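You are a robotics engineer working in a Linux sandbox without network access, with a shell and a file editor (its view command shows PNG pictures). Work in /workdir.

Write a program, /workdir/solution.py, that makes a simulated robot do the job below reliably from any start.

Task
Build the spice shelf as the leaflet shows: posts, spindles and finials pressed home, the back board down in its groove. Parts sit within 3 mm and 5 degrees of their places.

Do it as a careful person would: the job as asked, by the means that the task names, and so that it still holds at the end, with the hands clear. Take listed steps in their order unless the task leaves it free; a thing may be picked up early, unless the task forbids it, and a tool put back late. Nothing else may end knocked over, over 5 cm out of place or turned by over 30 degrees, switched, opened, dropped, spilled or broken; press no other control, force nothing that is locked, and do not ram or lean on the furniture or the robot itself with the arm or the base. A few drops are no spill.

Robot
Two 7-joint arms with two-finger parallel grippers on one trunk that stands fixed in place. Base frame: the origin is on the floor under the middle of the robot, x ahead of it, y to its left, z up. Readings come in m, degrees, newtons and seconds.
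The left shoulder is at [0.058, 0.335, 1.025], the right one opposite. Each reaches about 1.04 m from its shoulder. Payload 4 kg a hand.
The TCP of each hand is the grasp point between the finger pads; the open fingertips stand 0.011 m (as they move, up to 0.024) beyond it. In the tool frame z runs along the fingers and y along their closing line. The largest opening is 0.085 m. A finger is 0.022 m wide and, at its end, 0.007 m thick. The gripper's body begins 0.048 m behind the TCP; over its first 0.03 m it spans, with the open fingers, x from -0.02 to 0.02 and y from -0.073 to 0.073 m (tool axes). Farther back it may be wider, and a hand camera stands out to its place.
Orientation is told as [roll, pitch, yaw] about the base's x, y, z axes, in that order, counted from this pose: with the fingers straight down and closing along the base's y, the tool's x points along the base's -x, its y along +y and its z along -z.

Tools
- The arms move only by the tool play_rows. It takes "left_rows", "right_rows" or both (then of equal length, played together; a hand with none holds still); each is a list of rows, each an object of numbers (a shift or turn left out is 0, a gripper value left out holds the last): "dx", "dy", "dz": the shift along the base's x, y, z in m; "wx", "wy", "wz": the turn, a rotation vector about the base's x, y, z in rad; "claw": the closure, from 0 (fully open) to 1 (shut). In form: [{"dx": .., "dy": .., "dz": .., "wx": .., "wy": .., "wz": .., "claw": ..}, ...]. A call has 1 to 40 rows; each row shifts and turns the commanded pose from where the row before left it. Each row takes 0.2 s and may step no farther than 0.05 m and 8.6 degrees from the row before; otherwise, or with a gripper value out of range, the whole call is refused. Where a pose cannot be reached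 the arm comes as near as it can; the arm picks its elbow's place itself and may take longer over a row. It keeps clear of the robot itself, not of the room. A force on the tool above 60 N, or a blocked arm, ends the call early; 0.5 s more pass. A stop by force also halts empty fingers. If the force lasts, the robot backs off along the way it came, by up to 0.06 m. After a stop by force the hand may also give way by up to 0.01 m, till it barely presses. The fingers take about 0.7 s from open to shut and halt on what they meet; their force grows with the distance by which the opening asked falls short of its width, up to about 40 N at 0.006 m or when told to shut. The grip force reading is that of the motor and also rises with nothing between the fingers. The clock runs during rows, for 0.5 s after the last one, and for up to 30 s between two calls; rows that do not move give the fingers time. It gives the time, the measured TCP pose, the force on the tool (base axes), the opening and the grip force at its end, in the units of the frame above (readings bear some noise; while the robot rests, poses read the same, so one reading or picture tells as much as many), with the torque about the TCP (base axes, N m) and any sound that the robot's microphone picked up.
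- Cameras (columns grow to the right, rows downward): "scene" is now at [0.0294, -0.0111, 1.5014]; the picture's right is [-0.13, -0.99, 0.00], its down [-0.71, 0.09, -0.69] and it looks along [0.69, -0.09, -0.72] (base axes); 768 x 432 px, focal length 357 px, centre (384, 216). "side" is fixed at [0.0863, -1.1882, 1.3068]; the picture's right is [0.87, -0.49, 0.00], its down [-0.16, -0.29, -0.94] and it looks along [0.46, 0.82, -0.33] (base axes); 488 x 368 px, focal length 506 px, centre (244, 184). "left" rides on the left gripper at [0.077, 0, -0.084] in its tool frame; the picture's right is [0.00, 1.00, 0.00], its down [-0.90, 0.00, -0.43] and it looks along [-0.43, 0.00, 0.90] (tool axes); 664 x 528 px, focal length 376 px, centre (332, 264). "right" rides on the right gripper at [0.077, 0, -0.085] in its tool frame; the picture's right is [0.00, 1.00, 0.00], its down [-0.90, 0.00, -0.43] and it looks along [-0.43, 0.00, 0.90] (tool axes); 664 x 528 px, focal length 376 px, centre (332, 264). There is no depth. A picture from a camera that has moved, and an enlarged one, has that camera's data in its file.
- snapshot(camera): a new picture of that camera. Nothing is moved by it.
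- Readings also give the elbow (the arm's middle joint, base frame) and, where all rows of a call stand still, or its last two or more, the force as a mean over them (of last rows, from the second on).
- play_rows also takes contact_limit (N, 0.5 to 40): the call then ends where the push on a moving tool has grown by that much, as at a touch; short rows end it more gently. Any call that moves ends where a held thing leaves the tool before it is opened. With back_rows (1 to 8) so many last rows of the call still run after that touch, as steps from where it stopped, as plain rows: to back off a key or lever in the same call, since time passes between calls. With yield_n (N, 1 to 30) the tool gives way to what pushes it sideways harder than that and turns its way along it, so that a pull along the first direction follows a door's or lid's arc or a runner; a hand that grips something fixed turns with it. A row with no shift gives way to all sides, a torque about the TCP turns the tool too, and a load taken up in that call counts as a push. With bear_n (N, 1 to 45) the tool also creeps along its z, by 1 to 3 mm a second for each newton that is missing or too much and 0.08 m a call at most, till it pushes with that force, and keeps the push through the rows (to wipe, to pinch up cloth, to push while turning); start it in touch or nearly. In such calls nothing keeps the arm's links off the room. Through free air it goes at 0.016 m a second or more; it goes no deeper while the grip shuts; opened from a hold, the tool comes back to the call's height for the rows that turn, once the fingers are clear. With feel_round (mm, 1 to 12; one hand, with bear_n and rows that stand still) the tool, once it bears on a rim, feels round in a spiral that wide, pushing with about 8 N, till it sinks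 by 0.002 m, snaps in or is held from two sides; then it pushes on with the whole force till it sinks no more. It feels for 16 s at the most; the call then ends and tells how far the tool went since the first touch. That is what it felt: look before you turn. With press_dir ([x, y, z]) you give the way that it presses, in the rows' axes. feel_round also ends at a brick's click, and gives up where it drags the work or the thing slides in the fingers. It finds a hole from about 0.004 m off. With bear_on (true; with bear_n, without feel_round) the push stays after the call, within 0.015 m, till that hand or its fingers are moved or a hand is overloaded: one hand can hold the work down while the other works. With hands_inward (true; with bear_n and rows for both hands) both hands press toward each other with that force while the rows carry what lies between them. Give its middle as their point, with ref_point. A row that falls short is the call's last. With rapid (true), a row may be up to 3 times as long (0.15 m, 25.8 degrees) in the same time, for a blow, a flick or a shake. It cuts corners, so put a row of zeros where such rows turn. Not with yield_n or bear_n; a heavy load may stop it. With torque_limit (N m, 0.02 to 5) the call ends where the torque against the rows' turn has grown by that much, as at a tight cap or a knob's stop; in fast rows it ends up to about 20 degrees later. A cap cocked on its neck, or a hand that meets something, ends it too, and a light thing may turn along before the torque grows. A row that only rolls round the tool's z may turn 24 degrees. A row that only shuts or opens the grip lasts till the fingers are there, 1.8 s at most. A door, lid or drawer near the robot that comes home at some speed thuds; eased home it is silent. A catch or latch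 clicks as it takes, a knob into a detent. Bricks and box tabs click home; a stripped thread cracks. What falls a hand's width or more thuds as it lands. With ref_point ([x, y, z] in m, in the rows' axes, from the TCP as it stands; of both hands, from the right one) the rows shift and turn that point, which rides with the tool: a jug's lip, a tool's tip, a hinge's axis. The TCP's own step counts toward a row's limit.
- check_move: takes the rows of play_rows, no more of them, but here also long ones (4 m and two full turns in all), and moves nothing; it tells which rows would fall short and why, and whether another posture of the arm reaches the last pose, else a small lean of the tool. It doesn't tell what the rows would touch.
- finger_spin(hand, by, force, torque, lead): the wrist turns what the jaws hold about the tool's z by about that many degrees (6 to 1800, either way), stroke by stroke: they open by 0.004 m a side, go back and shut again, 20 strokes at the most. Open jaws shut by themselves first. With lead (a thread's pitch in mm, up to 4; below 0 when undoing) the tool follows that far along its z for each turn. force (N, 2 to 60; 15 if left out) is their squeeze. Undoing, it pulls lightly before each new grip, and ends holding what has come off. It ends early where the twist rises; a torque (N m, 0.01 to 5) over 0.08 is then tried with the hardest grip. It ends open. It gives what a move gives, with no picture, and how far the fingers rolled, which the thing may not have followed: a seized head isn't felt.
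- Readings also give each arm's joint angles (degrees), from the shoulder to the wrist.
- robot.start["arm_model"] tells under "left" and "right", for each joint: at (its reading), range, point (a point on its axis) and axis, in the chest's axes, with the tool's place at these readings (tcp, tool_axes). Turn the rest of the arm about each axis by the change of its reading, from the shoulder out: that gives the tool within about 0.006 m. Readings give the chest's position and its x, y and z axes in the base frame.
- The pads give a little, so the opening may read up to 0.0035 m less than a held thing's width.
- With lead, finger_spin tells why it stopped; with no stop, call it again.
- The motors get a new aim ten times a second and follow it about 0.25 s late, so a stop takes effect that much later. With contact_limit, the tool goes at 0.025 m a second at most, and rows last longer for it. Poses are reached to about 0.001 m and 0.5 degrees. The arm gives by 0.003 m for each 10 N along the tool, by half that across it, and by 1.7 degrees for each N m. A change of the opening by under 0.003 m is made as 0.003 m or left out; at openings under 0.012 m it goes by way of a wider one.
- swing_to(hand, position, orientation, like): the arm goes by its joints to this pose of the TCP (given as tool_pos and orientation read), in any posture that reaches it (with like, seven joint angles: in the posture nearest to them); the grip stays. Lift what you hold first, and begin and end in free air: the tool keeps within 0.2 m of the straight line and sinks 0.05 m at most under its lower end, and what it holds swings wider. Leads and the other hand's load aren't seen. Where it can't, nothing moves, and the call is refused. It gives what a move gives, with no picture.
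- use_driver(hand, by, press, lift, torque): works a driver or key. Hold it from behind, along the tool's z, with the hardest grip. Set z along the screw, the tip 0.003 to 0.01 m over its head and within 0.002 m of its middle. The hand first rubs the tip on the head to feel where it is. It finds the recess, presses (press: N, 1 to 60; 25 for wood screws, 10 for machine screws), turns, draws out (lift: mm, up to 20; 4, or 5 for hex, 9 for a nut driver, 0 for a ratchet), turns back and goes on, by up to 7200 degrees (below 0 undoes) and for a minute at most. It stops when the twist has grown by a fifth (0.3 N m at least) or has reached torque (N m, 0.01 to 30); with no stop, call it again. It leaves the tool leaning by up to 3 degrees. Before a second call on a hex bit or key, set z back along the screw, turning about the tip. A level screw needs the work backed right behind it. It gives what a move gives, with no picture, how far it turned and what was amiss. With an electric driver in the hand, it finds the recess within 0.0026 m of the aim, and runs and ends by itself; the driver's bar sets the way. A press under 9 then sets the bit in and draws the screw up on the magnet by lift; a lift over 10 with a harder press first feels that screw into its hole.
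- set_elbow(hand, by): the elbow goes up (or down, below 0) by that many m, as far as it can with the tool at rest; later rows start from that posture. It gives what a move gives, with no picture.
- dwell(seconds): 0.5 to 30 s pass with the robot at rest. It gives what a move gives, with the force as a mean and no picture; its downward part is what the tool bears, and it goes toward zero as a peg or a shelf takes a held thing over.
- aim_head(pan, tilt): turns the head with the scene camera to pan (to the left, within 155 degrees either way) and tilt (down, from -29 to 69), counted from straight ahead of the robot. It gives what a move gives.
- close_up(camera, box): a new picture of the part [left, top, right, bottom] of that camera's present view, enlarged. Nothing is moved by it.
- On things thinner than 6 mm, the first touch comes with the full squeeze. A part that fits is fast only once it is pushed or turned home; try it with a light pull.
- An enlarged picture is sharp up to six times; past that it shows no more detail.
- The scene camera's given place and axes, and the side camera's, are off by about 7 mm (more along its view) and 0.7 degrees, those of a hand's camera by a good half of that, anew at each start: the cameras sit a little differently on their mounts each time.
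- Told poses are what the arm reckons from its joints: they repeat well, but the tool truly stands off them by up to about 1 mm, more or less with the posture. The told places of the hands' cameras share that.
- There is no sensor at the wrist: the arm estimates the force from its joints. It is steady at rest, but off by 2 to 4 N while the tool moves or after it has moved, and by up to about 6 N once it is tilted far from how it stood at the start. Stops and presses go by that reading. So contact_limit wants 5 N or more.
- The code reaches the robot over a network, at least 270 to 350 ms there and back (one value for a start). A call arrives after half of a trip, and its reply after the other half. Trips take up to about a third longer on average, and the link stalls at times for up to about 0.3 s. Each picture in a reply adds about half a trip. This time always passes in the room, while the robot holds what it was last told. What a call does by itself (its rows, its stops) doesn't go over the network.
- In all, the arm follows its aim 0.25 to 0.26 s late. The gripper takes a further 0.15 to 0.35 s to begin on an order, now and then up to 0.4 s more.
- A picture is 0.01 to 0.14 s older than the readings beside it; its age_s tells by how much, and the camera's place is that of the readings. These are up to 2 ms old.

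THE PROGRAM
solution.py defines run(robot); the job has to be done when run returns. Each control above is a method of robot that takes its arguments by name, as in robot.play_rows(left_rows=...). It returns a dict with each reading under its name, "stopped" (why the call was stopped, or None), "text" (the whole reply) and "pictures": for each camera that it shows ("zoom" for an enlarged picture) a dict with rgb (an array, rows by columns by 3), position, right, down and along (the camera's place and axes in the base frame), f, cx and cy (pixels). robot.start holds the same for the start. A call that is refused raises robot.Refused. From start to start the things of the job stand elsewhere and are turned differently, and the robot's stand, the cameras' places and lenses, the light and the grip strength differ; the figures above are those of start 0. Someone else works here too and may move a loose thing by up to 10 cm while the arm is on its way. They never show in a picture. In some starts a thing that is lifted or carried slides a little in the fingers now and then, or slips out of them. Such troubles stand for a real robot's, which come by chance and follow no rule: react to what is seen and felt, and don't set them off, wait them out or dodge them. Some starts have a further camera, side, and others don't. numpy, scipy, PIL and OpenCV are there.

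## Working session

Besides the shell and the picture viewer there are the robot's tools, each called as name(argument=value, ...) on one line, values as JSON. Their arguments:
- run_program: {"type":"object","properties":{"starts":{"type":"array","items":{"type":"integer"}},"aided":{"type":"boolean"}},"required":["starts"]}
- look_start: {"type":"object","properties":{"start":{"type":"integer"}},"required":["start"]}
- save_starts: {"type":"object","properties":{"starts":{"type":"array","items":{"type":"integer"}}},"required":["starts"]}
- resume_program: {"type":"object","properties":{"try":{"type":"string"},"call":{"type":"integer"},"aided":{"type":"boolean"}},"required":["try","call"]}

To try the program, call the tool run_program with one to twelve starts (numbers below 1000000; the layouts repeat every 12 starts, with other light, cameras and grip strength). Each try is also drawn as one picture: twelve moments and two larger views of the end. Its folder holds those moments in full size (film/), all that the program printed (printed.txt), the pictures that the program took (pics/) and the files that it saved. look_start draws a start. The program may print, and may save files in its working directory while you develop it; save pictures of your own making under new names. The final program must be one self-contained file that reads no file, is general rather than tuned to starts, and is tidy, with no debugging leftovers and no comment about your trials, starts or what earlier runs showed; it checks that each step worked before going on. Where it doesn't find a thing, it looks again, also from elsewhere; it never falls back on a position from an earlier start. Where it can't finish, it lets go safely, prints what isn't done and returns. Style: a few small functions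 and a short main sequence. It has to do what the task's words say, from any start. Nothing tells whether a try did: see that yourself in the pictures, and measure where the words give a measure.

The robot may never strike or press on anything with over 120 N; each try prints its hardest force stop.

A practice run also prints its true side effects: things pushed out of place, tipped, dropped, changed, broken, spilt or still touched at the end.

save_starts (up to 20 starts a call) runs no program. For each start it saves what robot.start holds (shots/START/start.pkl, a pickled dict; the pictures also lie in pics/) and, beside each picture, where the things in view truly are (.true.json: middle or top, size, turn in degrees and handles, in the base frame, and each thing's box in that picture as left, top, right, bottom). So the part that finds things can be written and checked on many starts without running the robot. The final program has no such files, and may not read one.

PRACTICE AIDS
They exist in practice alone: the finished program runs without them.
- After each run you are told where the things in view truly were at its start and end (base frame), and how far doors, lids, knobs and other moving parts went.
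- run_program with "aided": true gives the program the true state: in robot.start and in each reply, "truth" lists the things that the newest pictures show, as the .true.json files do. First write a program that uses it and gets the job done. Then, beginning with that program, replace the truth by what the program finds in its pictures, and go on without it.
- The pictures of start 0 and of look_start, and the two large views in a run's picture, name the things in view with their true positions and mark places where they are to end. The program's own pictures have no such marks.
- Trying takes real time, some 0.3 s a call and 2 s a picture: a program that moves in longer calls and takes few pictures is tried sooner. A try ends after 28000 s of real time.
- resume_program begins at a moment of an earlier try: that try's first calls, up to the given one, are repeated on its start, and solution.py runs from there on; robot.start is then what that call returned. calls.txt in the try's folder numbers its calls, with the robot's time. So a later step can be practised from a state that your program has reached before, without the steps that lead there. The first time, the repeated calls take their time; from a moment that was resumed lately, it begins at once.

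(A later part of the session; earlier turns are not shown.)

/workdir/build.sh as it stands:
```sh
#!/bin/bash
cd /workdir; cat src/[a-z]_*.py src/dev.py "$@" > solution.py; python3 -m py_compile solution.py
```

```bash
cd /workdir; ./build.sh && cat ev.sh lg.sh strip.py
```

```text
#!/bin/bash
# eventful lines of the runs of one batch
for d in runs/$1_start${2:-*}; do echo "== ${d##*start}"; ./lg.sh $d | sed 's/holes 0;//g; s/DROP t [^;]*;/DROP;/g; s/array//g' | grep -E 'INJECT|DROP|SURVEY|stroke|SEEN|RAIL|DRAG|RESULT|Stopped|unwind|stopped|reach|False|tamp|pop' | cut -c1-${3:-360}; done
#!/bin/bash
# compact log; $2 = first line, $3 = last
grep -v -e '^      ' -e '^    grip' -e '^    view' -e swing -e '^kit' -e FOUND -e inhand -e '^   pick' -e '^   rail holes' $1/log.txt | awk '(!/adjust/) && (!/^    play/ || (/stopped|reach|DROP|pop|thud|crack/ && !/as much as was asked/))' | python3 -c "
import sys,re
out=[]
for l in sys.stdin:
    l=re.sub(r'; the commanded pose.*|\((right|left) hand\)| q \[[^]]*\]| off \[[^]]*\] \[[^]]*\]|the (left|right) tool went since the first touch:|stopped in row \d+ :','',l.strip())
    l=re.sub(r'(\d)\.(?=[ \]])',r'\1',l);l=re.sub(r'\[ +','[',re.sub(r' +',' ',l)).replace(' ]',']')
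    n=[abs(float(x)) for x in re.findall(r'-?\d+\.?\d*',l)]
    if l.startswith('shift') and max(n)<2.5 or l.startswith('follow') and max(n)<1.5 or l.startswith('holes') and n[0]>0 or l.startswith('took') or l.startswith('touch') and max(n)<3: continue
    if l.startswith('pressed') and 'True' in l: l='SNAP'
    l=re.sub(r'^PLAN (\w)\w*( board)? (\w)\w* (\w+) w\d+ cost (\S+) part',r'\n\1\3 \4 \5',l).replace(' [0 0 1]','').replace('direct ','').replace('it sank and bears again, or is held from two sides','sank')
    l=re.sub(r'play DROPPED . (t \S+ p \[[^]]*\]).*?(left the tool)?$',r'DROP \1 \2',l)
    out.append(l[:200])
L=';'.join(out).replace(';\n','\n').split('\n')
a=sys.argv[1:];print('\n'.join(L[int(a[0]) if a else 0:int(a[1]) if len(a)>1 else None]))
" $2 $3
import glob,re
s=''.join(open(f).read().rstrip('\n')+'\n\n' for f in sorted(glob.glob('/workdir/src/[a-z]_*.py')))
s=''.join(l for l in s.splitlines(True) if not l.rstrip().endswith('#dev'))
s=re.sub(r'\n{2,}(# -{20,})',r'\n\n\n\1',s).rstrip('\n')+'\n'
open('/workdir/solution.py','w').write(s)
```

run_program(starts=[600,601,602,603,604,605,606,607,608,609,610,611], aided=true)

```text
start 600: the program ran to its end; ended at 711 s after 322 calls; force stops 0; side effects: none; picture: runs/024_start600/film.png
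truly, at the start (base frame, m): gallery rail middle [0.605, -0.13, 0.77], turned -90.0 degrees; arched back board middle [0.825, -0.13, 0.796], turned -90.0 degrees; turned spindle middle [0.675, 0.24, 0.786], turned -90.0 degrees; turned spindle middle [0.675, 0.194, 0.786], turned -90.0 degrees; turned spindle middle [0.675, 0.148, 0.786], turned -90.0 degrees; turned spindle middle [0.675, 0.102, 0.786], turned -90.0 degrees; turned spindle middle [0.75, 0.217, 0.786], turned -90.0 degrees; turned spindle middle [0.75, 0.171, 0.786], turned -90.0 degrees; turned spindle middle [0.75, 0.125, 0.786], turned -90.0 degrees; corner post middle [0.77, -0.358, 0.762], turned 177.0 degrees; brass finial middle [0.685, -0.37, 0.763], turned -143.0 degrees; corner post middle [0.825, -0.482, 0.762], turned -111.0 degrees; brass finial middle [0.511, -0.237, 0.75], turned 35.0 degrees; oak shelf board middle [0.715, -0.13, 0.761], turned -90.0 degrees; shelf kit board middle [0.715, -0.13, 0.756], turned -90.0 degrees
truly, at the end (base frame, m): gallery rail middle [0.677, -0.13, 0.821], turned -90.0 degrees; arched back board middle [0.753, -0.129, 0.804], turned -90.0 degrees; turned spindle middle [0.677, -0.05, 0.793], turned -120.0 degrees; turned spindle middle [0.677, -0.13, 0.793], turned -151.0 degrees; turned spindle middle [0.678, -0.209, 0.792], turned -153.0 degrees; turned spindle middle [0.678, -0.25, 0.793], turned -179.0 degrees; turned spindle middle [0.677, -0.01, 0.793], turned -147.0 degrees; turned spindle middle [0.677, -0.09, 0.793], turned -152.0 degrees; turned spindle middle [0.677, -0.17, 0.793], turned -138.0 degrees; corner post middle [0.677, 0.032, 0.799], turned -81.0 degrees; brass finial middle [0.678, -0.292, 0.839], turned -150.0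 degrees; corner post middle [0.678, -0.292, 0.799], turned -105.0 degrees; brass finial middle [0.677, 0.032, 0.839], turned 127.0 degrees; lettered mug middle [0.44, 0.895, 0.978], turned -38.0 degrees
truly, parts that move: laser bracket slides from 0 (shut) to 160 (open) mm: -0 at the start, -0 to -0 on the way, -0 at the end

start 601: the program ran to its end; ended at 929 s after 437 calls; force stops 0; side effects: none; picture: runs/024_start601/film.png
truly, at the start (base frame, m): gallery rail middle [0.605, -0.03, 0.77], turned -90.0 degrees; arched back board middle [0.825, -0.03, 0.796], turned -90.0 degrees; turned spindle middle [0.675, 0.34, 0.786], turned -90.0 degrees; turned spindle middle [0.675, 0.294, 0.786], turned -90.0 degrees; turned spindle middle [0.675, 0.248, 0.786], turned -90.0 degrees; turned spindle middle [0.675, 0.202, 0.786], turned -90.0 degrees; turned spindle middle [0.75, 0.317, 0.786], turned -90.0 degrees; turned spindle middle [0.75, 0.271, 0.786], turned -90.0 degrees; turned spindle middle [0.75, 0.225, 0.786], turned -90.0 degrees; corner post middle [0.788, -0.261, 0.762], turned -67.0 degrees; brass finial middle [0.58, -0.295, 0.763], turned -64.0 degrees; corner post middle [0.831, -0.405, 0.762], turned 158.0 degrees; brass finial middle [0.73, -0.253, 0.763], turned 152.0 degrees; water bottle middle [0.581, 1.014, 1.046], turned 20.0 degrees; water bottle cap middle [0.581, 1.014, 1.168], turned 20.0 degrees; oak shelf board middle [0.715, -0.03, 0.761], turned -90.0 degrees
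truly, at the end (base frame, m): gallery rail middle [0.678, -0.03, 0.821], turned -90.0 degrees; arched back board middle [0.753, -0.029, 0.804], turned -90.0 degrees; turned spindle middle [0.678, 0.05, 0.793], turned -149.0 degrees; turned spindle middle [0.678, -0.03, 0.793], turned -160.0 degrees; turned spindle middle [0.678, -0.11, 0.793], turned -153.0 degrees; turned spindle middle [0.678, -0.15, 0.793], turned 179.0 degrees; turned spindle middle [0.677, 0.09, 0.793], turned -159.0 degrees; turned spindle middle [0.678, 0.01, 0.793], turned -158.0 degrees; turned spindle middle [0.678, -0.07, 0.793], turned -160.0 degrees; corner post middle [0.677, 0.132, 0.799], turned -157.0 degrees; brass finial middle [0.677, 0.132, 0.839], turned 117.0 degrees; corner post middle [0.678, -0.192, 0.799], turned 111.0 degrees; brass finial middle [0.678, -0.192, 0.839], turned -153.0 degrees
truly, parts that move: laser bracket slides from 0 (shut) to 160 (open) mm: -0 at the start, -0 to -0 on the way, -0 at the end

start 602: the program ran to its end; ended at 799 s after 364 calls; force stops 0; side effects: none; picture: runs/024_start602/film.png
truly, at the start (base frame, m): gallery rail middle [0.605, -0.03, 0.77], turned -90.0 degrees; arched back board middle [0.825, -0.03, 0.796], turned -90.0 degrees; turned spindle middle [0.675, 0.34, 0.786], turned -90.0 degrees; turned spindle middle [0.675, 0.294, 0.786], turned -90.0 degrees; turned spindle middle [0.675, 0.248, 0.786], turned -90.0 degrees; turned spindle middle [0.675, 0.202, 0.786], turned -90.0 degrees; turned spindle middle [0.75, 0.317, 0.786], turned -90.0 degrees; turned spindle middle [0.75, 0.271, 0.786], turned -90.0 degrees; turned spindle middle [0.75, 0.225, 0.786], turned -90.0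 degrees; corner post middle [0.737, -0.248, 0.762], turned 45.0 degrees; brass finial middle [0.517, -0.315, 0.75], turned -88.0 degrees; corner post middle [0.773, -0.434, 0.762], turned 141.0 degrees; brass finial middle [0.613, -0.292, 0.763], turned -148.0 degrees; oak shelf board middle [0.715, -0.03, 0.761], turned -90.0 degrees; shelf kit board middle [0.715, -0.03, 0.756], turned -90.0 degrees
truly, at the end (base frame, m): gallery rail middle [0.678, -0.03, 0.821], turned -90.0 degrees; arched back board middle [0.754, -0.029, 0.804], turned -90.0 degrees; turned spindle middle [0.678, 0.051, 0.793], turned -149.0 degrees; turned spindle middle [0.678, -0.029, 0.793], turned -160.0 degrees; turned spindle middle [0.678, -0.109, 0.793], turned -152.0 degrees; turned spindle middle [0.678, -0.149, 0.793], turned -180.0 degrees; turned spindle middle [0.678, 0.091, 0.793], turned -159.0 degrees; turned spindle middle [0.678, 0.011, 0.793], turned -159.0 degrees; turned spindle middle [0.678, -0.069, 0.793], turned -160.0 degrees; corner post middle [0.678, 0.133, 0.799], turned 155.0 degrees; brass finial middle [0.678, -0.191, 0.839], turned 64.0 degrees; corner post middle [0.678, -0.191, 0.799], turned 15.0 degrees; brass finial middle [0.678, 0.133, 0.839], turned -114.0 degrees; lettered mug middle [0.44, 0.995, 0.978], turned -38.0 degrees
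truly, parts that move: laser bracket slides from 0 (shut) to 160 (open) mm: -0 at the start, -0 to -0 on the way, -0 at the end

start 603: the program ran to its end; ended at 672 s after 321 calls; force stops 0; side effects: none; picture: runs/024_start603/film.png
truly, at the start (base frame, m): gallery rail middle [0.605, -0.03, 0.77], turned -90.0 degrees; arched back board middle [0.825, -0.03, 0.796], turned -90.0 degrees; turned spindle middle [0.675, 0.34, 0.786], turned -90.0 degrees; turned spindle middle [0.675, 0.294, 0.786], turned -90.0 degrees; turned spindle middle [0.675, 0.248, 0.786], turned -90.0 degrees; turned spindle middle [0.675, 0.202, 0.786], turned -90.0 degrees; turned spindle middle [0.75, 0.317, 0.786], turned -90.0 degrees; turned spindle middle [0.75, 0.271, 0.786], turned -90.0 degrees; turned spindle middle [0.75, 0.225, 0.786], turned -90.0 degrees; corner post middle [0.773, -0.259, 0.762], turned 31.0 degrees; brass finial middle [0.592, -0.266, 0.763], turned -162.0 degrees; corner post middle [0.788, -0.389, 0.762], turned 91.0 degrees; brass finial middle [0.703, -0.298, 0.763], turned 18.0 degrees; oak shelf board middle [0.715, -0.03, 0.761], turned -90.0 degrees; shelf kit board middle [0.715, -0.03, 0.756], turned -90.0 degrees
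truly, at the end (base frame, m): gallery rail middle [0.678, -0.03, 0.821], turned -90.0 degrees; arched back board middle [0.754, -0.029, 0.804], turned -90.0 degrees; turned spindle middle [0.678, 0.051, 0.793], turned -150.0 degrees; turned spindle middle [0.678, -0.029, 0.793], turned -160.0 degrees; turned spindle middle [0.678, -0.109, 0.793], turned -152.0 degrees; turned spindle middle [0.678, -0.149, 0.793], turned 177.0 degrees; turned spindle middle [0.678, 0.091, 0.793], turned -160.0 degrees; turned spindle middle [0.678, 0.011, 0.793], turned -160.0 degrees; turned spindle middle [0.678, -0.069, 0.793], turned -161.0 degrees; corner post middle [0.678, 0.133, 0.799], turned -124.0 degrees; brass finial middle [0.678, 0.133, 0.839], turned -119.0 degrees; corner post middle [0.678, -0.191, 0.799], turned 175.0 degrees; brass finial middle [0.678, -0.191, 0.839], turned 21.0 degrees

start 604: the program ran to its end; ended at 666 s after 314 calls; force stops 0; side effects: none; picture: runs/024_start604/film.png
truly, at the start (base frame, m): gallery rail middle [0.605, -0.03, 0.77], turned -90.0 degrees; arched back board middle [0.825, -0.03, 0.796], turned -90.0 degrees; turned spindle middle [0.675, 0.34, 0.786], turned -90.0 degrees; turned spindle middle [0.675, 0.294, 0.786], turned -90.0 degrees; turned spindle middle [0.675, 0.248, 0.786], turned -90.0 degrees; turned spindle middle [0.675, 0.202, 0.786], turned -90.0 degrees; turned spindle middle [0.75, 0.317, 0.786], turned -90.0 degrees; turned spindle middle [0.75, 0.271, 0.786], turned -90.0 degrees; turned spindle middle [0.75, 0.225, 0.786], turned -90.0 degrees; corner post middle [0.842, -0.239, 0.762], turned 142.0 degrees; brass finial middle [0.514, -0.22, 0.75], turned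 90.0 degrees; corner post middle [0.785, -0.429, 0.762], turned 4.0 degrees; brass finial middle [0.646, -0.257, 0.763], turned 108.0 degrees; oak shelf board middle [0.715, -0.03, 0.761], turned -90.0 degrees; shelf kit board middle [0.715, -0.03, 0.756], turned -90.0 degrees
truly, at the end (base frame, m): gallery rail middle [0.677, -0.03, 0.821], turned -90.0 degrees; arched back board middle [0.753, -0.029, 0.804], turned -90.0 degrees; turned spindle middle [0.677, 0.05, 0.793], turned -150.0 degrees; turned spindle middle [0.678, -0.03, 0.793], turned -161.0 degrees; turned spindle middle [0.678, -0.11, 0.793], turned -151.0 degrees; turned spindle middle [0.678, -0.15, 0.793], turned 178.0 degrees; turned spindle middle [0.677, 0.09, 0.793], turned -136.0 degrees; turned spindle middle [0.677, 0.01, 0.793], turned 174.0 degrees; turned spindle middle [0.678, -0.07, 0.793], turned -160.0 degrees; corner post middle [0.677, 0.132, 0.799], turned 162.0 degrees; brass finial middle [0.678, -0.192, 0.839], turned 159.0 degrees; corner post middle [0.678, -0.192, 0.799], turned 172.0 degrees; brass finial middle [0.677, 0.132, 0.839], turned 147.0 degrees
truly, parts that move: laser bracket slides from 0 (shut) to 160 (open) mm: -0 at the start, -0 to -0 on the way, -0 at the end

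start 605: the program ran to its end; ended at 604 s after 298 calls; force stops 0; side effects: none; picture: runs/024_start605/film.png
truly, at the start (base frame, m): gallery rail middle [0.52, 0.406, 0.77], turned -45.0 degrees; arched back board middle [0.675, 0.562, 0.796], turned -45.0 degrees; turned spindle middle [0.308, 0.718, 0.786], turned -45.0 degrees; turned spindle middle [0.34, 0.685, 0.786], turned -45.0 degrees; turned spindle middle [0.373, 0.653, 0.786], turned -45.0 degrees; turned spindle middle [0.405, 0.62, 0.786], turned -45.0 degrees; turned spindle middle [0.377, 0.754, 0.786], turned -45.0 degrees; turned spindle middle [0.41, 0.722, 0.786], turned -45.0 degrees; turned spindle middle [0.442, 0.689, 0.786], turned -45.0 degrees; corner post middle [0.856, 0.369, 0.762], turned 122.0 degrees; brass finial middle [0.692, 0.235, 0.763], turned 135.0 degrees; corner post middle [0.905, 0.345, 0.762], turned -154.0 degrees; brass finial middle [0.718, 0.315, 0.763], turned 54.0 degrees; oak shelf board middle [0.598, 0.484, 0.761], turned -45.0 degrees; shelf kit board middle [0.598, 0.484, 0.756], turned -45.0 degrees
truly, at the end (base frame, m): gallery rail middle [0.571, 0.459, 0.821], turned -45.0 degrees; arched back board middle [0.624, 0.512, 0.804], turned -45.0 degrees; turned spindle middle [0.514, 0.515, 0.793], turned -119.0 degrees; turned spindle middle [0.571, 0.458, 0.793], turned -148.0 degrees; turned spindle middle [0.628, 0.402, 0.793], turned -147.0 degrees; turned spindle middle [0.656, 0.373, 0.793], turned -61.0 degrees; turned spindle middle [0.486, 0.543, 0.793], turned -119.0 degrees; turned spindle middle [0.543, 0.486, 0.793], turned -147.0 degrees; turned spindle middle [0.599, 0.43, 0.793], turned -62.0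 degrees; corner post middle [0.456, 0.573, 0.799], turned 67.0 degrees; brass finial middle [0.686, 0.344, 0.839], turned 153.0 degrees; corner post middle [0.686, 0.344, 0.799], turned -70.0 degrees; brass finial middle [0.456, 0.573, 0.839], turned 145.0 degrees; oak shelf board middle [0.598, 0.485, 0.761], turned -45.0 degrees; shelf kit board middle [0.598, 0.484, 0.756], turned -45.0 degrees

start 606: the program ran to its end; ended at 721 s after 332 calls; force stops 0; side effects: none; picture: runs/024_start606/film.png
truly, at the start (base frame, m): gallery rail middle [0.605, 0.02, 0.77], turned -90.0 degrees; arched back board middle [0.825, 0.02, 0.796], turned -90.0 degrees; turned spindle middle [0.675, 0.39, 0.786], turned -90.0 degrees; turned spindle middle [0.675, 0.344, 0.786], turned -90.0 degrees; turned spindle middle [0.675, 0.298, 0.786], turned -90.0 degrees; turned spindle middle [0.675, 0.252, 0.786], turned -90.0 degrees; turned spindle middle [0.75, 0.367, 0.786], turned -90.0 degrees; turned spindle middle [0.75, 0.321, 0.786], turned -90.0 degrees; turned spindle middle [0.75, 0.275, 0.786], turned -90.0 degrees; corner post middle [0.84, -0.182, 0.762], turned -32.0 degrees; brass finial middle [0.584, -0.2, 0.763], turned -177.0 degrees; corner post middle [0.761, -0.362, 0.762], turned 52.0 degrees; brass finial middle [0.622, -0.21, 0.763], turned 71.0 degrees; oak shelf board middle [0.715, 0.02, 0.761], turned -90.0 degrees; shelf kit board middle [0.715, 0.02, 0.756], turned -90.0 degrees
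truly, at the end (base frame, m): gallery rail middle [0.678, 0.02, 0.821], turned -90.0 degrees; arched back board middle [0.753, 0.021, 0.804], turned -90.0 degrees; turned spindle middle [0.677, 0.1, 0.793], turned -150.0 degrees; turned spindle middle [0.677, 0.02, 0.793], turned -160.0 degrees; turned spindle middle [0.677, -0.06, 0.793], turned -159.0 degrees; turned spindle middle [0.677, -0.1, 0.793], turned -140.0 degrees; turned spindle middle [0.677, 0.14, 0.793], turned -159.0 degrees; turned spindle middle [0.677, 0.06, 0.793], turned -160.0 degrees; turned spindle middle [0.677, -0.02, 0.793], turned -159.0 degrees; corner post middle [0.676, 0.182, 0.799], turned -154.0 degrees; brass finial middle [0.676, 0.182, 0.839], turned -146.0 degrees; corner post middle [0.678, -0.142, 0.799], turned 125.0 degrees; brass finial middle [0.678, -0.142, 0.839], turned 76.0 degrees

start 607: the program ran to its end; ended at 671 s after 313 calls; force stops 0; side effects: none; picture: runs/024_start607/film.png
truly, at the start (base frame, m): gallery rail middle [0.52, 0.406, 0.77], turned -45.0 degrees; arched back board middle [0.675, 0.562, 0.796], turned -45.0 degrees; turned spindle middle [0.308, 0.718, 0.786], turned -45.0 degrees; turned spindle middle [0.34, 0.685, 0.786], turned -45.0 degrees; turned spindle middle [0.373, 0.653, 0.786], turned -45.0 degrees; turned spindle middle [0.405, 0.62, 0.786], turned -45.0 degrees; turned spindle middle [0.377, 0.754, 0.786], turned -45.0 degrees; turned spindle middle [0.41, 0.722, 0.786], turned -45.0 degrees; turned spindle middle [0.442, 0.689, 0.786], turned -45.0 degrees; corner post middle [0.845, 0.38, 0.762], turned -149.0 degrees; brass finial middle [0.695, 0.269, 0.763], turned 133.0 degrees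; corner post middle [0.926, 0.263, 0.762], turned -149.0 degrees; brass finial middle [0.691, 0.21, 0.763], turned -1.0 degrees; oak shelf board middle [0.598, 0.484, 0.761], turned -45.0 degrees; shelf kit board middle [0.598, 0.484, 0.756], turned -45.0 degrees
truly, at the end (base frame, m): gallery rail middle [0.571, 0.458, 0.821], turned -45.0 degrees; arched back board middle [0.624, 0.512, 0.804], turned -45.0 degrees; turned spindle middle [0.514, 0.514, 0.793], turned -118.0 degrees; turned spindle middle [0.571, 0.458, 0.793], turned -149.0 degrees; turned spindle middle [0.628, 0.402, 0.793], turned -147.0 degrees; turned spindle middle [0.656, 0.373, 0.793], turned -63.0 degrees; turned spindle middle [0.486, 0.543, 0.793], turned -119.0 degrees; turned spindle middle [0.542, 0.486, 0.793], turned -146.0 degrees; turned spindle middle [0.599, 0.43, 0.793], turned -62.0 degrees; corner post middle [0.456, 0.572, 0.799], turned 7.0 degrees; brass finial middle [0.456, 0.572, 0.839], turned 180.0 degrees; corner post middle [0.686, 0.344, 0.799], turned -141.0 degrees; brass finial middle [0.686, 0.344, 0.839], turned 12.0 degrees; oak shelf board middle [0.598, 0.485, 0.761], turned -45.0 degrees; shelf kit board middle [0.598, 0.484, 0.756], turned -45.0 degrees

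start 608: the program ran to its end; ended at 715 s after 346 calls; force stops 0; side effects: none; picture: runs/024_start608/film.png
truly, at the start (base frame, m): gallery rail middle [0.605, -0.08, 0.77], turned -90.0 degrees; arched back board middle [0.825, -0.08, 0.796], turned -90.0 degrees; turned spindle middle [0.675, 0.29, 0.786], turned -90.0 degrees; turned spindle middle [0.675, 0.244, 0.786], turned -90.0 degrees; turned spindle middle [0.675, 0.198, 0.786], turned -90.0 degrees; turned spindle middle [0.675, 0.152, 0.786], turned -90.0 degrees; turned spindle middle [0.75, 0.267, 0.786], turned -90.0 degrees; turned spindle middle [0.75, 0.221, 0.786], turned -90.0 degrees; turned spindle middle [0.75, 0.175, 0.786], turned -90.0 degrees; corner post middle [0.84, -0.38, 0.762], turned 162.0 degrees; brass finial middle [0.597, -0.281, 0.763], turned -70.0 degrees; corner post middle [0.807, -0.411, 0.762], turned -127.0 degrees; brass finial middle [0.705, -0.315, 0.763], turned -178.0 degrees; lettered mug middle [0.44, 0.945, 0.978], turned -38.0 degrees; oak shelf board middle [0.715, -0.08, 0.761], turned -90.0 degrees; shelf kit board middle [0.715, -0.08, 0.756], turned -90.0 degrees
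truly, at the end (base frame, m): gallery rail middle [0.678, -0.079, 0.821], turned -90.0 degrees; arched back board middle [0.754, -0.079, 0.804], turned -90.0 degrees; turned spindle middle [0.678, 0.001, 0.793], turned -129.0 degrees; turned spindle middle [0.678, -0.079, 0.793], turned -160.0 degrees; turned spindle middle [0.678, -0.159, 0.793], turned -151.0 degrees; turned spindle middle [0.678, -0.199, 0.793], turned 180.0 degrees; turned spindle middle [0.678, 0.041, 0.793], turned -147.0 degrees; turned spindle middle [0.678, -0.039, 0.793], turned -160.0 degrees; turned spindle middle [0.678, -0.119, 0.793], turned -146.0 degrees; corner post middle [0.678, 0.083, 0.799], turned 173.0 degrees; brass finial middle [0.678, 0.083, 0.839], turned -46.0 degrees; corner post middle [0.678, -0.241, 0.799], turned -1.0 degrees; brass finial middle [0.678, -0.241, 0.839], turned -170.0 degrees; lettered mug middle [0.44, 0.945, 0.978], turned -38.0 degrees; water bottle middle [0.581, 0.964, 1.046], turned 20.0 degrees; water bottle cap middle [0.581, 0.964, 1.168], turned 20.0 degrees

start 609: the program ran to its end; ended at 711 s after 329 calls; force stops 0; side effects: none; picture: runs/024_start609/film.png
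truly, at the start (base frame, m): gallery rail middle [0.605, -0.03, 0.77], turned -90.0 degrees; arched back board middle [0.825, -0.03, 0.796], turned -90.0 degrees; turned spindle middle [0.675, 0.34, 0.786], turned -90.0 degrees; turned spindle middle [0.675, 0.294, 0.786], turned -90.0 degrees; turned spindle middle [0.675, 0.248, 0.786], turned -90.0 degrees; turned spindle middle [0.675, 0.202, 0.786], turned -90.0 degrees; turned spindle middle [0.75, 0.317, 0.786], turned -90.0 degrees; turned spindle middle [0.75, 0.271, 0.786], turned -90.0 degrees; turned spindle middle [0.75, 0.225, 0.786], turned -90.0 degrees; corner post middle [0.815, -0.225, 0.762], turned 169.0 degrees; brass finial middle [0.521, -0.019, 0.75], turned -111.0 degrees; corner post middle [0.782, -0.35, 0.762], turned -146.0 degrees; brass finial middle [0.67, -0.36, 0.763], turned -90.0 degrees; oak shelf board middle [0.715, -0.03, 0.761], turned -90.0 degrees; shelf kit board middle [0.715, -0.03, 0.756], turned -90.0 degrees
truly, at the end (base frame, m): gallery rail middle [0.678, -0.03, 0.821], turned -90.0 degrees; arched back board middle [0.754, -0.029, 0.804], turned -90.0 degrees; turned spindle middle [0.678, 0.051, 0.793], turned -150.0 degrees; turned spindle middle [0.678, -0.029, 0.793], turned -160.0 degrees; turned spindle middle [0.678, -0.109, 0.793], turned -153.0 degrees; turned spindle middle [0.678, -0.149, 0.793], turned 179.0 degrees; turned spindle middle [0.678, 0.091, 0.793], turned -160.0 degrees; turned spindle middle [0.678, 0.011, 0.793], turned -160.0 degrees; turned spindle middle [0.678, -0.069, 0.793], turned -160.0 degrees; corner post middle [0.678, 0.133, 0.799], turned -66.0 degrees; brass finial middle [0.678, 0.133, 0.839], turned -167.0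 degrees; corner post middle [0.678, -0.191, 0.799], turned 145.0 degrees; brass finial middle [0.678, -0.191, 0.839], turned -81.0 degrees

start 610: the program ran to its end; ended at 678 s after 316 calls; force stops 0; side effects: none; picture: runs/024_start610/film.png
truly, at the start (base frame, m): gallery rail middle [0.605, -0.03, 0.77], turned -90.0 degrees; arched back board middle [0.825, -0.03, 0.796], turned -90.0 degrees; turned spindle middle [0.675, 0.34, 0.786], turned -90.0 degrees; turned spindle middle [0.675, 0.294, 0.786], turned -90.0 degrees; turned spindle middle [0.675, 0.248, 0.786], turned -90.0 degrees; turned spindle middle [0.675, 0.202, 0.786], turned -90.0 degrees; turned spindle middle [0.75, 0.317, 0.786], turned -90.0 degrees; turned spindle middle [0.75, 0.271, 0.786], turned -90.0 degrees; turned spindle middle [0.75, 0.225, 0.786], turned -90.0 degrees; corner post middle [0.739, -0.259, 0.762], turned 30.0 degrees; brass finial middle [0.576, -0.281, 0.763], turned 103.0 degrees; corner post middle [0.814, -0.345, 0.762], turned 154.0 degrees; brass finial middle [0.633, -0.299, 0.763], turned -27.0 degrees; oak shelf board middle [0.715, -0.03, 0.761], turned -90.0 degrees; shelf kit board middle [0.715, -0.03, 0.756], turned -90.0 degrees
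truly, at the end (base frame, m): gallery rail middle [0.678, -0.03, 0.821], turned -90.0 degrees; arched back board middle [0.753, -0.029, 0.804], turned -90.0 degrees; turned spindle middle [0.677, 0.05, 0.793], turned -149.0 degrees; turned spindle middle [0.678, -0.03, 0.793], turned -160.0 degrees; turned spindle middle [0.678, -0.11, 0.793], turned -152.0 degrees; turned spindle middle [0.678, -0.15, 0.793], turned 179.0 degrees; turned spindle middle [0.677, 0.09, 0.793], turned -158.0 degrees; turned spindle middle [0.677, 0.01, 0.793], turned -160.0 degrees; turned spindle middle [0.678, -0.07, 0.793], turned -160.0 degrees; corner post middle [0.677, 0.132, 0.799], turned -48.0 degrees; brass finial middle [0.677, 0.132, 0.839], turned 137.0 degrees; corner post middle [0.678, -0.192, 0.799], turned -127.0 degrees; brass finial middle [0.678, -0.192, 0.839], turned -19.0 degrees
truly, parts that move: laser bracket slides from 0 (shut) to 160 (open) mm: -0 at the start, -0 to -0 on the way, -0 at the end

start 611: the program ran to its end; ended at 726 s after 332 calls; force stops 0; side effects: none; picture: runs/024_start611/film.png
truly, at the start (base frame, m): gallery rail middle [0.605, -0.03, 0.77], turned -90.0 degrees; arched back board middle [0.825, -0.03, 0.796], turned -90.0 degrees; turned spindle middle [0.675, 0.34, 0.786], turned -90.0 degrees; turned spindle middle [0.675, 0.294, 0.786], turned -90.0 degrees; turned spindle middle [0.675, 0.248, 0.786], turned -90.0 degrees; turned spindle middle [0.675, 0.202, 0.786], turned -90.0 degrees; turned spindle middle [0.75, 0.317, 0.786], turned -90.0 degrees; turned spindle middle [0.75, 0.271, 0.786], turned -90.0 degrees; turned spindle middle [0.75, 0.225, 0.786], turned -90.0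 degrees; corner post middle [0.798, -0.221, 0.762], turned -112.0 degrees; brass finial middle [0.597, -0.288, 0.763], turned 7.0 degrees; corner post middle [0.768, -0.416, 0.762], turned 6.0 degrees; brass finial middle [0.619, -0.242, 0.763], turned -147.0 degrees; oak shelf board middle [0.715, -0.03, 0.761], turned -90.0 degrees; shelf kit board middle [0.715, -0.03, 0.756], turned -90.0 degrees
truly, at the end (base frame, m): gallery rail middle [0.678, -0.03, 0.821], turned -90.0 degrees; arched back board middle [0.754, -0.029, 0.804], turned -90.0 degrees; turned spindle middle [0.678, 0.05, 0.793], turned -150.0 degrees; turned spindle middle [0.678, -0.03, 0.793], turned -160.0 degrees; turned spindle middle [0.678, -0.11, 0.793], turned -153.0 degrees; turned spindle middle [0.678, -0.15, 0.793], turned -180.0 degrees; turned spindle middle [0.678, 0.09, 0.793], turned -160.0 degrees; turned spindle middle [0.678, 0.01, 0.793], turned -160.0 degrees; turned spindle middle [0.678, -0.07, 0.793], turned -160.0 degrees; corner post middle [0.678, 0.132, 0.799], turned -155.0 degrees; brass finial middle [0.678, -0.192, 0.839], turned 11.0 degrees; corner post middle [0.678, -0.192, 0.799], turned 129.0 degrees; brass finial middle [0.678, 0.132, 0.839], turned -126.0 degrees
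```

```bash
cd /workdir; cp -r src src_v6; ./ev.sh 024 '*' 420; for d in runs/024_*; do tail -1 $d/log.txt | cut -c1-60 >/dev/null; grep -h -e 'shelf is built' -e Stopped $d/log.txt; done | sort | uniq -c
```

```text
== 600
pr relay 7.4 [107 -348 -8] [0.51 -0.86 0];shift [-10.3 -5.6 0];likely [[97, -353, -8]];SURVEY 19 3 [97 -353 -8] [0.51 -0.86 0] [0.81 0.45] 0.245
pr 3.2 [-90 -350 -8] [-0.25 -0.97 0];shift [-7.1 2 0];follow [-2 0.7] -0.0;likely [[-95, -348, -8]];SURVEY 25 3 [-95 -348 -8] [-0.24 -0.97 0] [0.85 0.45] 0.238
sl 0.7 [35 347 16];touch [0.3 -0.2 7.3];feel l t 524.3 p [-41.2 122.7 33.7] F [1.3 -0.5 -0.1] w 12.4 [-0.0025, 0.0008, 0.0002] stopped in row 10 : sank;SNAP;holes 0
rl 1.3 [-110 0 0];pressed [0.3 -0.2 -0.3] False
== 601
pr 6.6 [117 -380 -8] [-0.11 0.99 0];shift [-9.7 -0.4 0];likely [[108, -381, -8]];SURVEY 16 3 [108 -381 -8] [-0.1 0.99 0] [0.75 0.49] 0.279
rl 1.0 [-110 -0 -0];pressed [0.3 -0.2 0] False
fl 2.2 [-135 -265 -7];DROP t 531.3 p [-117.5 -41.9 72.3] left the tool
fr relay 8.9 [-189 -63 -20] [0.98 -0.22 0];DROP;holes 0
fr 5.7 [-100 -200 -8] [-0.7 0.71 0];DROP t 608.6 p [-109.9 -128 43.8] left the tool
fr relay 9.6 [-80 -147 -8] [-0.41 0.91 0];SEEN 58 finial None [-80 -146 -7] err [1 0 1] -94
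fr 2.5 [-80 -146 -7];SEEN 59 finial True [-80 -145 -7] err [0 1 1] -94
fr relay 9.6 [-79 -144 -8] [-0.34 0.94 0];SEEN 63 finial False [-79 -144 -8] err [-11 68 0] -4;SEEN 64 finial False [-79 -144 -8] err [-11 68 0] -4
fr relay 8.2 [-68 -214 -8] [-0.31 0.95 0];DROP t 752.9 p [-74.7 -211.5 49.8] left the tool
== 602
pr 3.1 [-80 -360 -8] [-0.1 -1 0];shift [10 -1.6 0];likely [[-69, -361, -8]];SURVEY 13 3 [-70 -361 -8] [-0.1 -0.99 0] [0.86 0.44] 0.235
pr 3.2 [63 -405 -8] [-0.98 0.18 0];shift [1.8 9.9 0];likely [[65, -394, -8]];SURVEY 21 3 [65 -394 -8] [-0.98 0.18 0] [0.86 0.48] 0.259
rl 0.9 [-111 -1 -0];DROP;RAIL 52 [-109.9 -0 -0] [-0 0 -1] [(([-109., -0., 0]), 0)];holes 0
rl 0.9 [-110 -2 -0];pressed [-0.1 -0.3 0.1] False
fr 2.0 [-102 -262 -7];DROP t 655.7 p [-97.7 -173.8 52] left the tool
== 603
pr 3.1 [-80 -300 -8] [0.01 -1 0];SEEN 9 post False [-80 -305 -8] err [7 30 1] 0;shift [-6.3 -31.4 0];likely [[-86, -331, -8]];SURVEY 14 3 [-86 -331 -8] [0 -1 0] [0.84 0.45] 0.253
rl 0.9 [-110 -0 -0];pressed [-0.4 -0.1 -0.2] False
== 604
pr 3.2 [-80 -370 -8] [0.12 0.99 0];touch [-0.6 0.6 10.8];feel r t 172.2 p [-58.3 -152.9 38.7] F [-0.5 0.6 1.3] w 18.9 [-0.0021, 0.0024, -0.0012] heard: snap stopped in row 10 : sank;SNAP
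sr 1.2 [-40 232 16];unwind [35 46 -2 109 104 52 -152];unwound [37 10 48 96 -32 25 30];SNAP
sl 1.3 [35 255 16];touch [0.1 -0.2 7];feel l t 300.4 p [-40.2 -39.2 33.6] F [-0.3 -1.7 1.4] w 12.8 [-0.0016, 0.0004, -0.0067] stopped in row 10 : sank;SNAP
rl 1.0 [-110 -1 0];pressed [-0.4 -0.3 0.3] False
== 605
pl 3.0 [-100 -300 -8] [0.43 0.9 0];shift [7.8 -4.6 0];likely [[-92, -304, -8]];SURVEY 10 3 [-92 -304 -8] [0.43 0.9 0] [0.82 0.42] 0.247
pl 3.3 [124 -318 -8] [-0.96 0.29 0];shift [4.4 3.2 0];likely [[127, -314, -8]];SURVEY 18 3 [127 -315 -8] [-0.96 0.29 0] [0.72 0.47] 0.273
sl 0.6 [35 255 16];touch [0.1 0.2 6.7];feel l t 294.3 p [-37 -39.5 33.3] F [-0.5 -0.2 1.6] w 12.2 [0.0001, 0.0007, -0.006] stopped in row 10 : sank;SNAP
rl 0.7 [-110 1 0];pressed [0.1 -0.2 0.2] False
== 606
pr relay 7.9 [41 -383 -8] [0.99 0.16 0];shift [-2.4 10.3 0];likely [[39, -372, -8]];unwind [-50 80 -76 50 24 72 80];unwound [37 10 48 96 -33 25 30];SURVEY 16 3 [39 -372 -8] [0.99 0.16 0] [0.76 0.47] 0.279
pr relay 7.8 [39 -372 -8] [0.99 0.16 0];unwind [49 80 83 54 -31 73 -74];unwound [39 10 51 97 -33 24 31]
sl 0.6 [-40 370 16];touch [0.4 -0.4 7.8];feel l t 497.8 p [-39.1 82.3 33.7] F [0.6 0.2 0.5] w 12.9 [-0.0014, 0.0023, 0.0002] stopped in row 10 : sank;SNAP
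rl 0.8 [-110 -1 0];pressed [0.3 -0.5 0.3] False
== 607
pl 3.0 [-80 -300 -8] [-1 -0.09 0];shift [-0.8 5.2 0];likely [[-81, -295, -8]];SURVEY 10 3 [-81 -295 -8] [-1 -0.08 0] [0.86 0.49] 0.253
pl 3.3 [77 -394 -8] [-0.29 0.96 0];shift [-8 -3 0];likely [[69, -397, -8]];SURVEY 18 3 [69 -397 -8] [-0.29 0.96 0] [0.82 0.53] 0.276
rl 0.7 [-110 0 -0];DROP;RAIL 47 [-109.6 -0 0] [0 0 -0] [(([-110., 2., 0]), 0)];holes 0
rl 0.7 [-109 1 0];pressed [-0.1 0.2 -0.3] False
== 608
pr relay 7.4 [90 -326 -8] [0.39 -0.92 0];shift [-10.4 -5 0];follow [0.1 -1.8] 0.0;likely [[79, -330, -8]];SURVEY 15 3 [80 -330 -8] [0.39 -0.92 0] [0.89 0.47] 0.23
pr 3.2 [-80 -300 -8] [0.08 1 0];shift [14.3 -1.4 0];likely [[-65, -302, -8]];SURVEY 21 3 [-65 -302 -8] [0.07 1 0] [0.89 0.46] 0.24
rl 1.1 [-110 0 0];pressed [-0.5 0.1 -0.1] False
fl 2.2 [-118 -201 -7];pressed [0.1 -0.1 -3.3] False
fl 0.5 [-38 162 68];tamp [0.7 -0.6 1.9];tamped [-0.6 0.3 1] True
fr 1.7 [-10 -235 -7];pressed [0.8 0.4 -4] False
fr 0.3 [-38 -162 68];tamp [0.5 0.3 1.9];tamped [0.5 0 0.8] True;board [109.7 -0.4 -18] [0 0 0.1];lean 6.75
== 609
pr 3.2 [-80 -230 -8] [-0.12 0.99 0];shift [8.9 -0 0];likely [[-71, -229, -8]];SURVEY 17 3 [-71 -229 -8] [-0.12 0.99 0] [0.87 0.48] 0.238
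rl 0.9 [-110 -0 0];pressed [0 0.2 0.1] False
fr 1.2 [-45 -330 -7];shift [-4.5 -0.1 0];shift [-4.5 -0.1 0];follow [-1.6 0] -0.05;pressed [-0.5 -0 -3] False
fr 0.3 [-38 -162 68];SEEN 55 finial True [-39 -162 68] err [-1 -1 -4] 0;tamp [-0.3 0.2 2.3];tamped [-0 0.1 0.9] True;board [109.3 0.5 -18] [0 0 0.01];lean 7.499999999999999
== 610
pr 3.1 [-80 -360 -8] [0.1 1 0];shift [14.4 -0.9 0];likely [[-65, -361, -8]];SURVEY 13 3 [-65 -361 -8] [0.1 0.99 0] [0.87 0.46] 0.25
pr 3.2 [103 -318 -8] [-0.88 0.48 0];shift [-5.5 -9 0];follow [-1.7 -0.3] 0.0;likely [[98, -326, -8]];SURVEY 21 3 [98 -326 -8] [-0.88 0.48 0] [0.83 0.47] 0.252
rl 1.0 [-110 0 0];pressed [-0.1 -0.2 -0] False
== 611
pr relay 6.5 [48 -385 -8] [0.97 -0.23 0];shift [0.9 9.3 0];likely [[50, -376, -8]];unwind [-51 83 -82 45 31 76 79];unwound [37 10 48 96 -33 25 30];SURVEY 20 3 [50 -376 -8] [0.97 -0.23 0] [0.82 0.44] 0.269
pr relay 6.5 [50 -376 -8] [0.97 -0.23 0];unwind [43 81 83 50 -30 74 -75];unwound [39 10 51 96 -34 26 31]
sr 1.2 [-40 232 16];unwind [77 72 74 114 -133 14 59];unwound [37 10 49 96 -33 25 30];touch [0.1 0.4 7.7];SNAP
sl 0.7 [35 301 16];touch [0.2 0.2 6.5];feel l t 463.2 p [-41.3 41.3 33.9] F [0.7 -1.5 1.5] w 12.7 [-0.0017, 0.0, -0.006] stopped in row 10 : sank;SNAP
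rl 0.9 [-110 0 -0];pressed [0.2 -0 -0.2] False
     12 The shelf is built.
```

```bash
cd /workdir; for s in 602 607; do echo == $s; grep -n -B12 -A3 'DROPPED' runs/024_start$s/log.txt | cut -c1-260 | head -24; done
```

```text
== 602
498-   pick p[-111    3   14] tilt 15 az -90 cam az -90 z 0.3 | place p[-38   4  65] tilt 15 az -90 cam az -90 z 0.3 | hold [-1.4  0.5 20.3]
499-    grip l t 532.8 p [-47.7  16.6 171.3] off [ 0.   0.  -0.1] [0. 0. 0.] F [0.  1.  0.2] w 34.3 q [ 20  43 -19  71  19  44 -12]
500-    play l t 536.8 p [-110.1    3.3   62.8] off [ 0.4  0.  -1.2] [ 0.  -0.1  0.1] F [ 1.2 -1.  -0.4] w 34.3 q [ 10  59 -40  65  25  57  46]
501-    view 49 | rail [-110    0    0] tilt 0
502-  holes 0
503-  holes 0
504-   rail holes 5 [-111.1   -0.6   -6. ]
505-  shift [0.3 0.7 0. ]
506-    play l t 538.8 p [-111.     4.2   44.3] off [-0.8  0.2  0.3] [-0.  -0.1 -0.4] F [-0.5 -0.8 -1.5] w 34.3 q [ 10  60 -40  66  26  55  47]
507-    play l t 541.2 p [-109.8    4.1   13.8] off [ 0.4  0.1 -0.2] [-0.1  0.5  0.1] F [ 1.2 -0.1  0. ] w 34.3 q [ 10  63 -39  66  26  53  47]
508-    grip l t 542.9 p [-109.7    4.    14.2] off [ 0.1 -0.1  0.4] [ 0.  -0.1  0. ] F [ 0.9 -0.2  0.3] w 20.1 q [ 10  63 -39  66  26  53  47]
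509-  took 20.1 [-1.6  0.  20.5]
510:    play DROPPED l t 545.3 p [-85.1   4.4  95.3] off [24.7  0.3 81.5] [ 0.1 -0.3 -0. ] F [ 0.9 -0.7  0.6] w 0.0 q [ 11  60 -40  56  23  65  50] stopped in row 9 (left hand): the held thing left the tool; the commanded pose is now the measured one
511-    grip l t 546.8 p [-85.    4.4  95.2] off [ 0.1 -0.  -0.1] [ 0.  -0.2  0.1] F [ 1.  -0.8  0.7] w 12.1 q [ 11  60 -40  56  23  65  50]
512-    play l t 548.8 p [-85.    4.1 165. ] off [-0.  -0.3 -0.2] [0. 0. 0.] F [ 0.8 -0.3 -0.2] w 12.1 q [ 12  56 -41  49  22  74  50]
513-    play l t 552.4 p [-107.    17.9  171.4] off [-0.2  0.7  0.5] [0.1 0.2 0. ] F [ 1.2 -1.1  0.9] w 12.1 q [ 20  36 -20  83  19  38 -14]
--
588-   pick p[-104 -262   13] tilt 20 az 6 cam az 6 z 0.3 | place p[-39 161  88] tilt 20 az 40 cam az 40 z 0.3 | hold [-9.3  0.  29.7]
589-    grip r t 641.6 p [ -80.7 -366.2   80.1] off [ 0.   0.  -0.2] [0. 0. 0.] F [ 1.2 -0.8 -1.3] w 31.6 q [  2  47  17  73 -14  62 -80]
590-    play r t 646.5 p [-102.9 -262.    61.9] off [ 0.7  0.2 -1.2] [-0.3  0.1  0. ] F [ 1.1 -1.1  0.4] w 31.6 q [ -2  37  -8 104  12  20  -8]
591-    view 57 | finial [-104 -262   -8] tilt 0
592-      q finial [-103.1 -261.8   -7.2] [0. 0. 1.] 0.94 0.6
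593-  shift [-0.9  0.2  0. ]
594-  shift [-0.9  0.2  0. ]
== 607
460-   pick p[-111    0   14] tilt 0 az 0 cam az -90 z 0.0 | place p[-38   0  66] tilt 0 az 0 cam az -90 z 0.0 | hold [ 0.1 -0.6 20.5]
461-    grip l t 467.9 p [-48.4  16.3 171. ] off [ 0.   0.  -0.1] [0. 0. 0.] F [-2.2 -1.6  0. ] w 34.0 q [ -8  19  10 111 -10  25  10]
462-    play l t 471.9 p [-110.5    0.7   63.9] off [ 0.3  0.2 -0.6] [ 0.1 -0.2  0.3] F [-1.5 -0.4  0.4] w 34.0 q [-13  36  -5 100   5  45  50]
463-    view 44 | rail [-110    1    0] tilt 0
464-  holes 0
465-  holes 0
466-   rail holes 7 [-110.2    0.4   -6. ]
467-  shift [0.3 0.1 0. ]
468-    play l t 473.9 p [-110.     0.4   44.5] off [ 0.4 -0.1  0. ] [-0.1  0.3 -0.2] F [-1.6 -1.2 -0.9] w 34.0 q [-14  38  -6 100   5  42  51]
469-    play l t 476.4 p [-110.4    0.5   14.5] off [ 0.1 -0.1  0. ] [-0.2 -0.1 -0.2] F [-2.6 -2.2  0.6] w 34.0 q [-13  41  -5 102   5  37  50]
470-    grip l t 477.8 p [-110.2    0.3   14.6] off [ 0.1 -0.1  0.1] [0. 0. 0.] F [-3.5 -2.6  0.1] w 20.0 q [-13  41  -5 102   5  37  50]
471-  took 20.0 [-0.3  0.  20.6]
472:    play DROPPED l t 479.5 p [-110.3    0.8   75.6] off [ 0.1  0.4 61.1] [-0.  -0.1 -0.1] F [-3.3 -2.  -0.5] w 0.0 q [-14  35  -6  99   5  46  51] stopped in row 5 (left hand): the held thing left the tool; the commanded pose is now the measured one
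473-    grip l t 480.9 p [-110.2    0.9   75.5] off [ 0.1  0.1 -0.1] [0.  0.1 0.1] F [-3.8 -2.  -1. ] w 12.0 q [-14  35  -6  99   5  46  51]
474-    play l t 483.1 p [-110.7    1.   145.6] off [-0.4  0.1  0.1] [ 0.  0. -0.] F [-1.9 -0.8 -1.3] w 12.0 q [-14  29  -7  94   4  57  52]
475-    play l t 486.2 p [-93.4  29.2 170.9] off [0.5 0.5 0. ] [ 0.3  0.1 -0.1] F [-4.1 -1.1 -1.9] w 12.0 q [-35  18 -13 113 -23  33  60]
```

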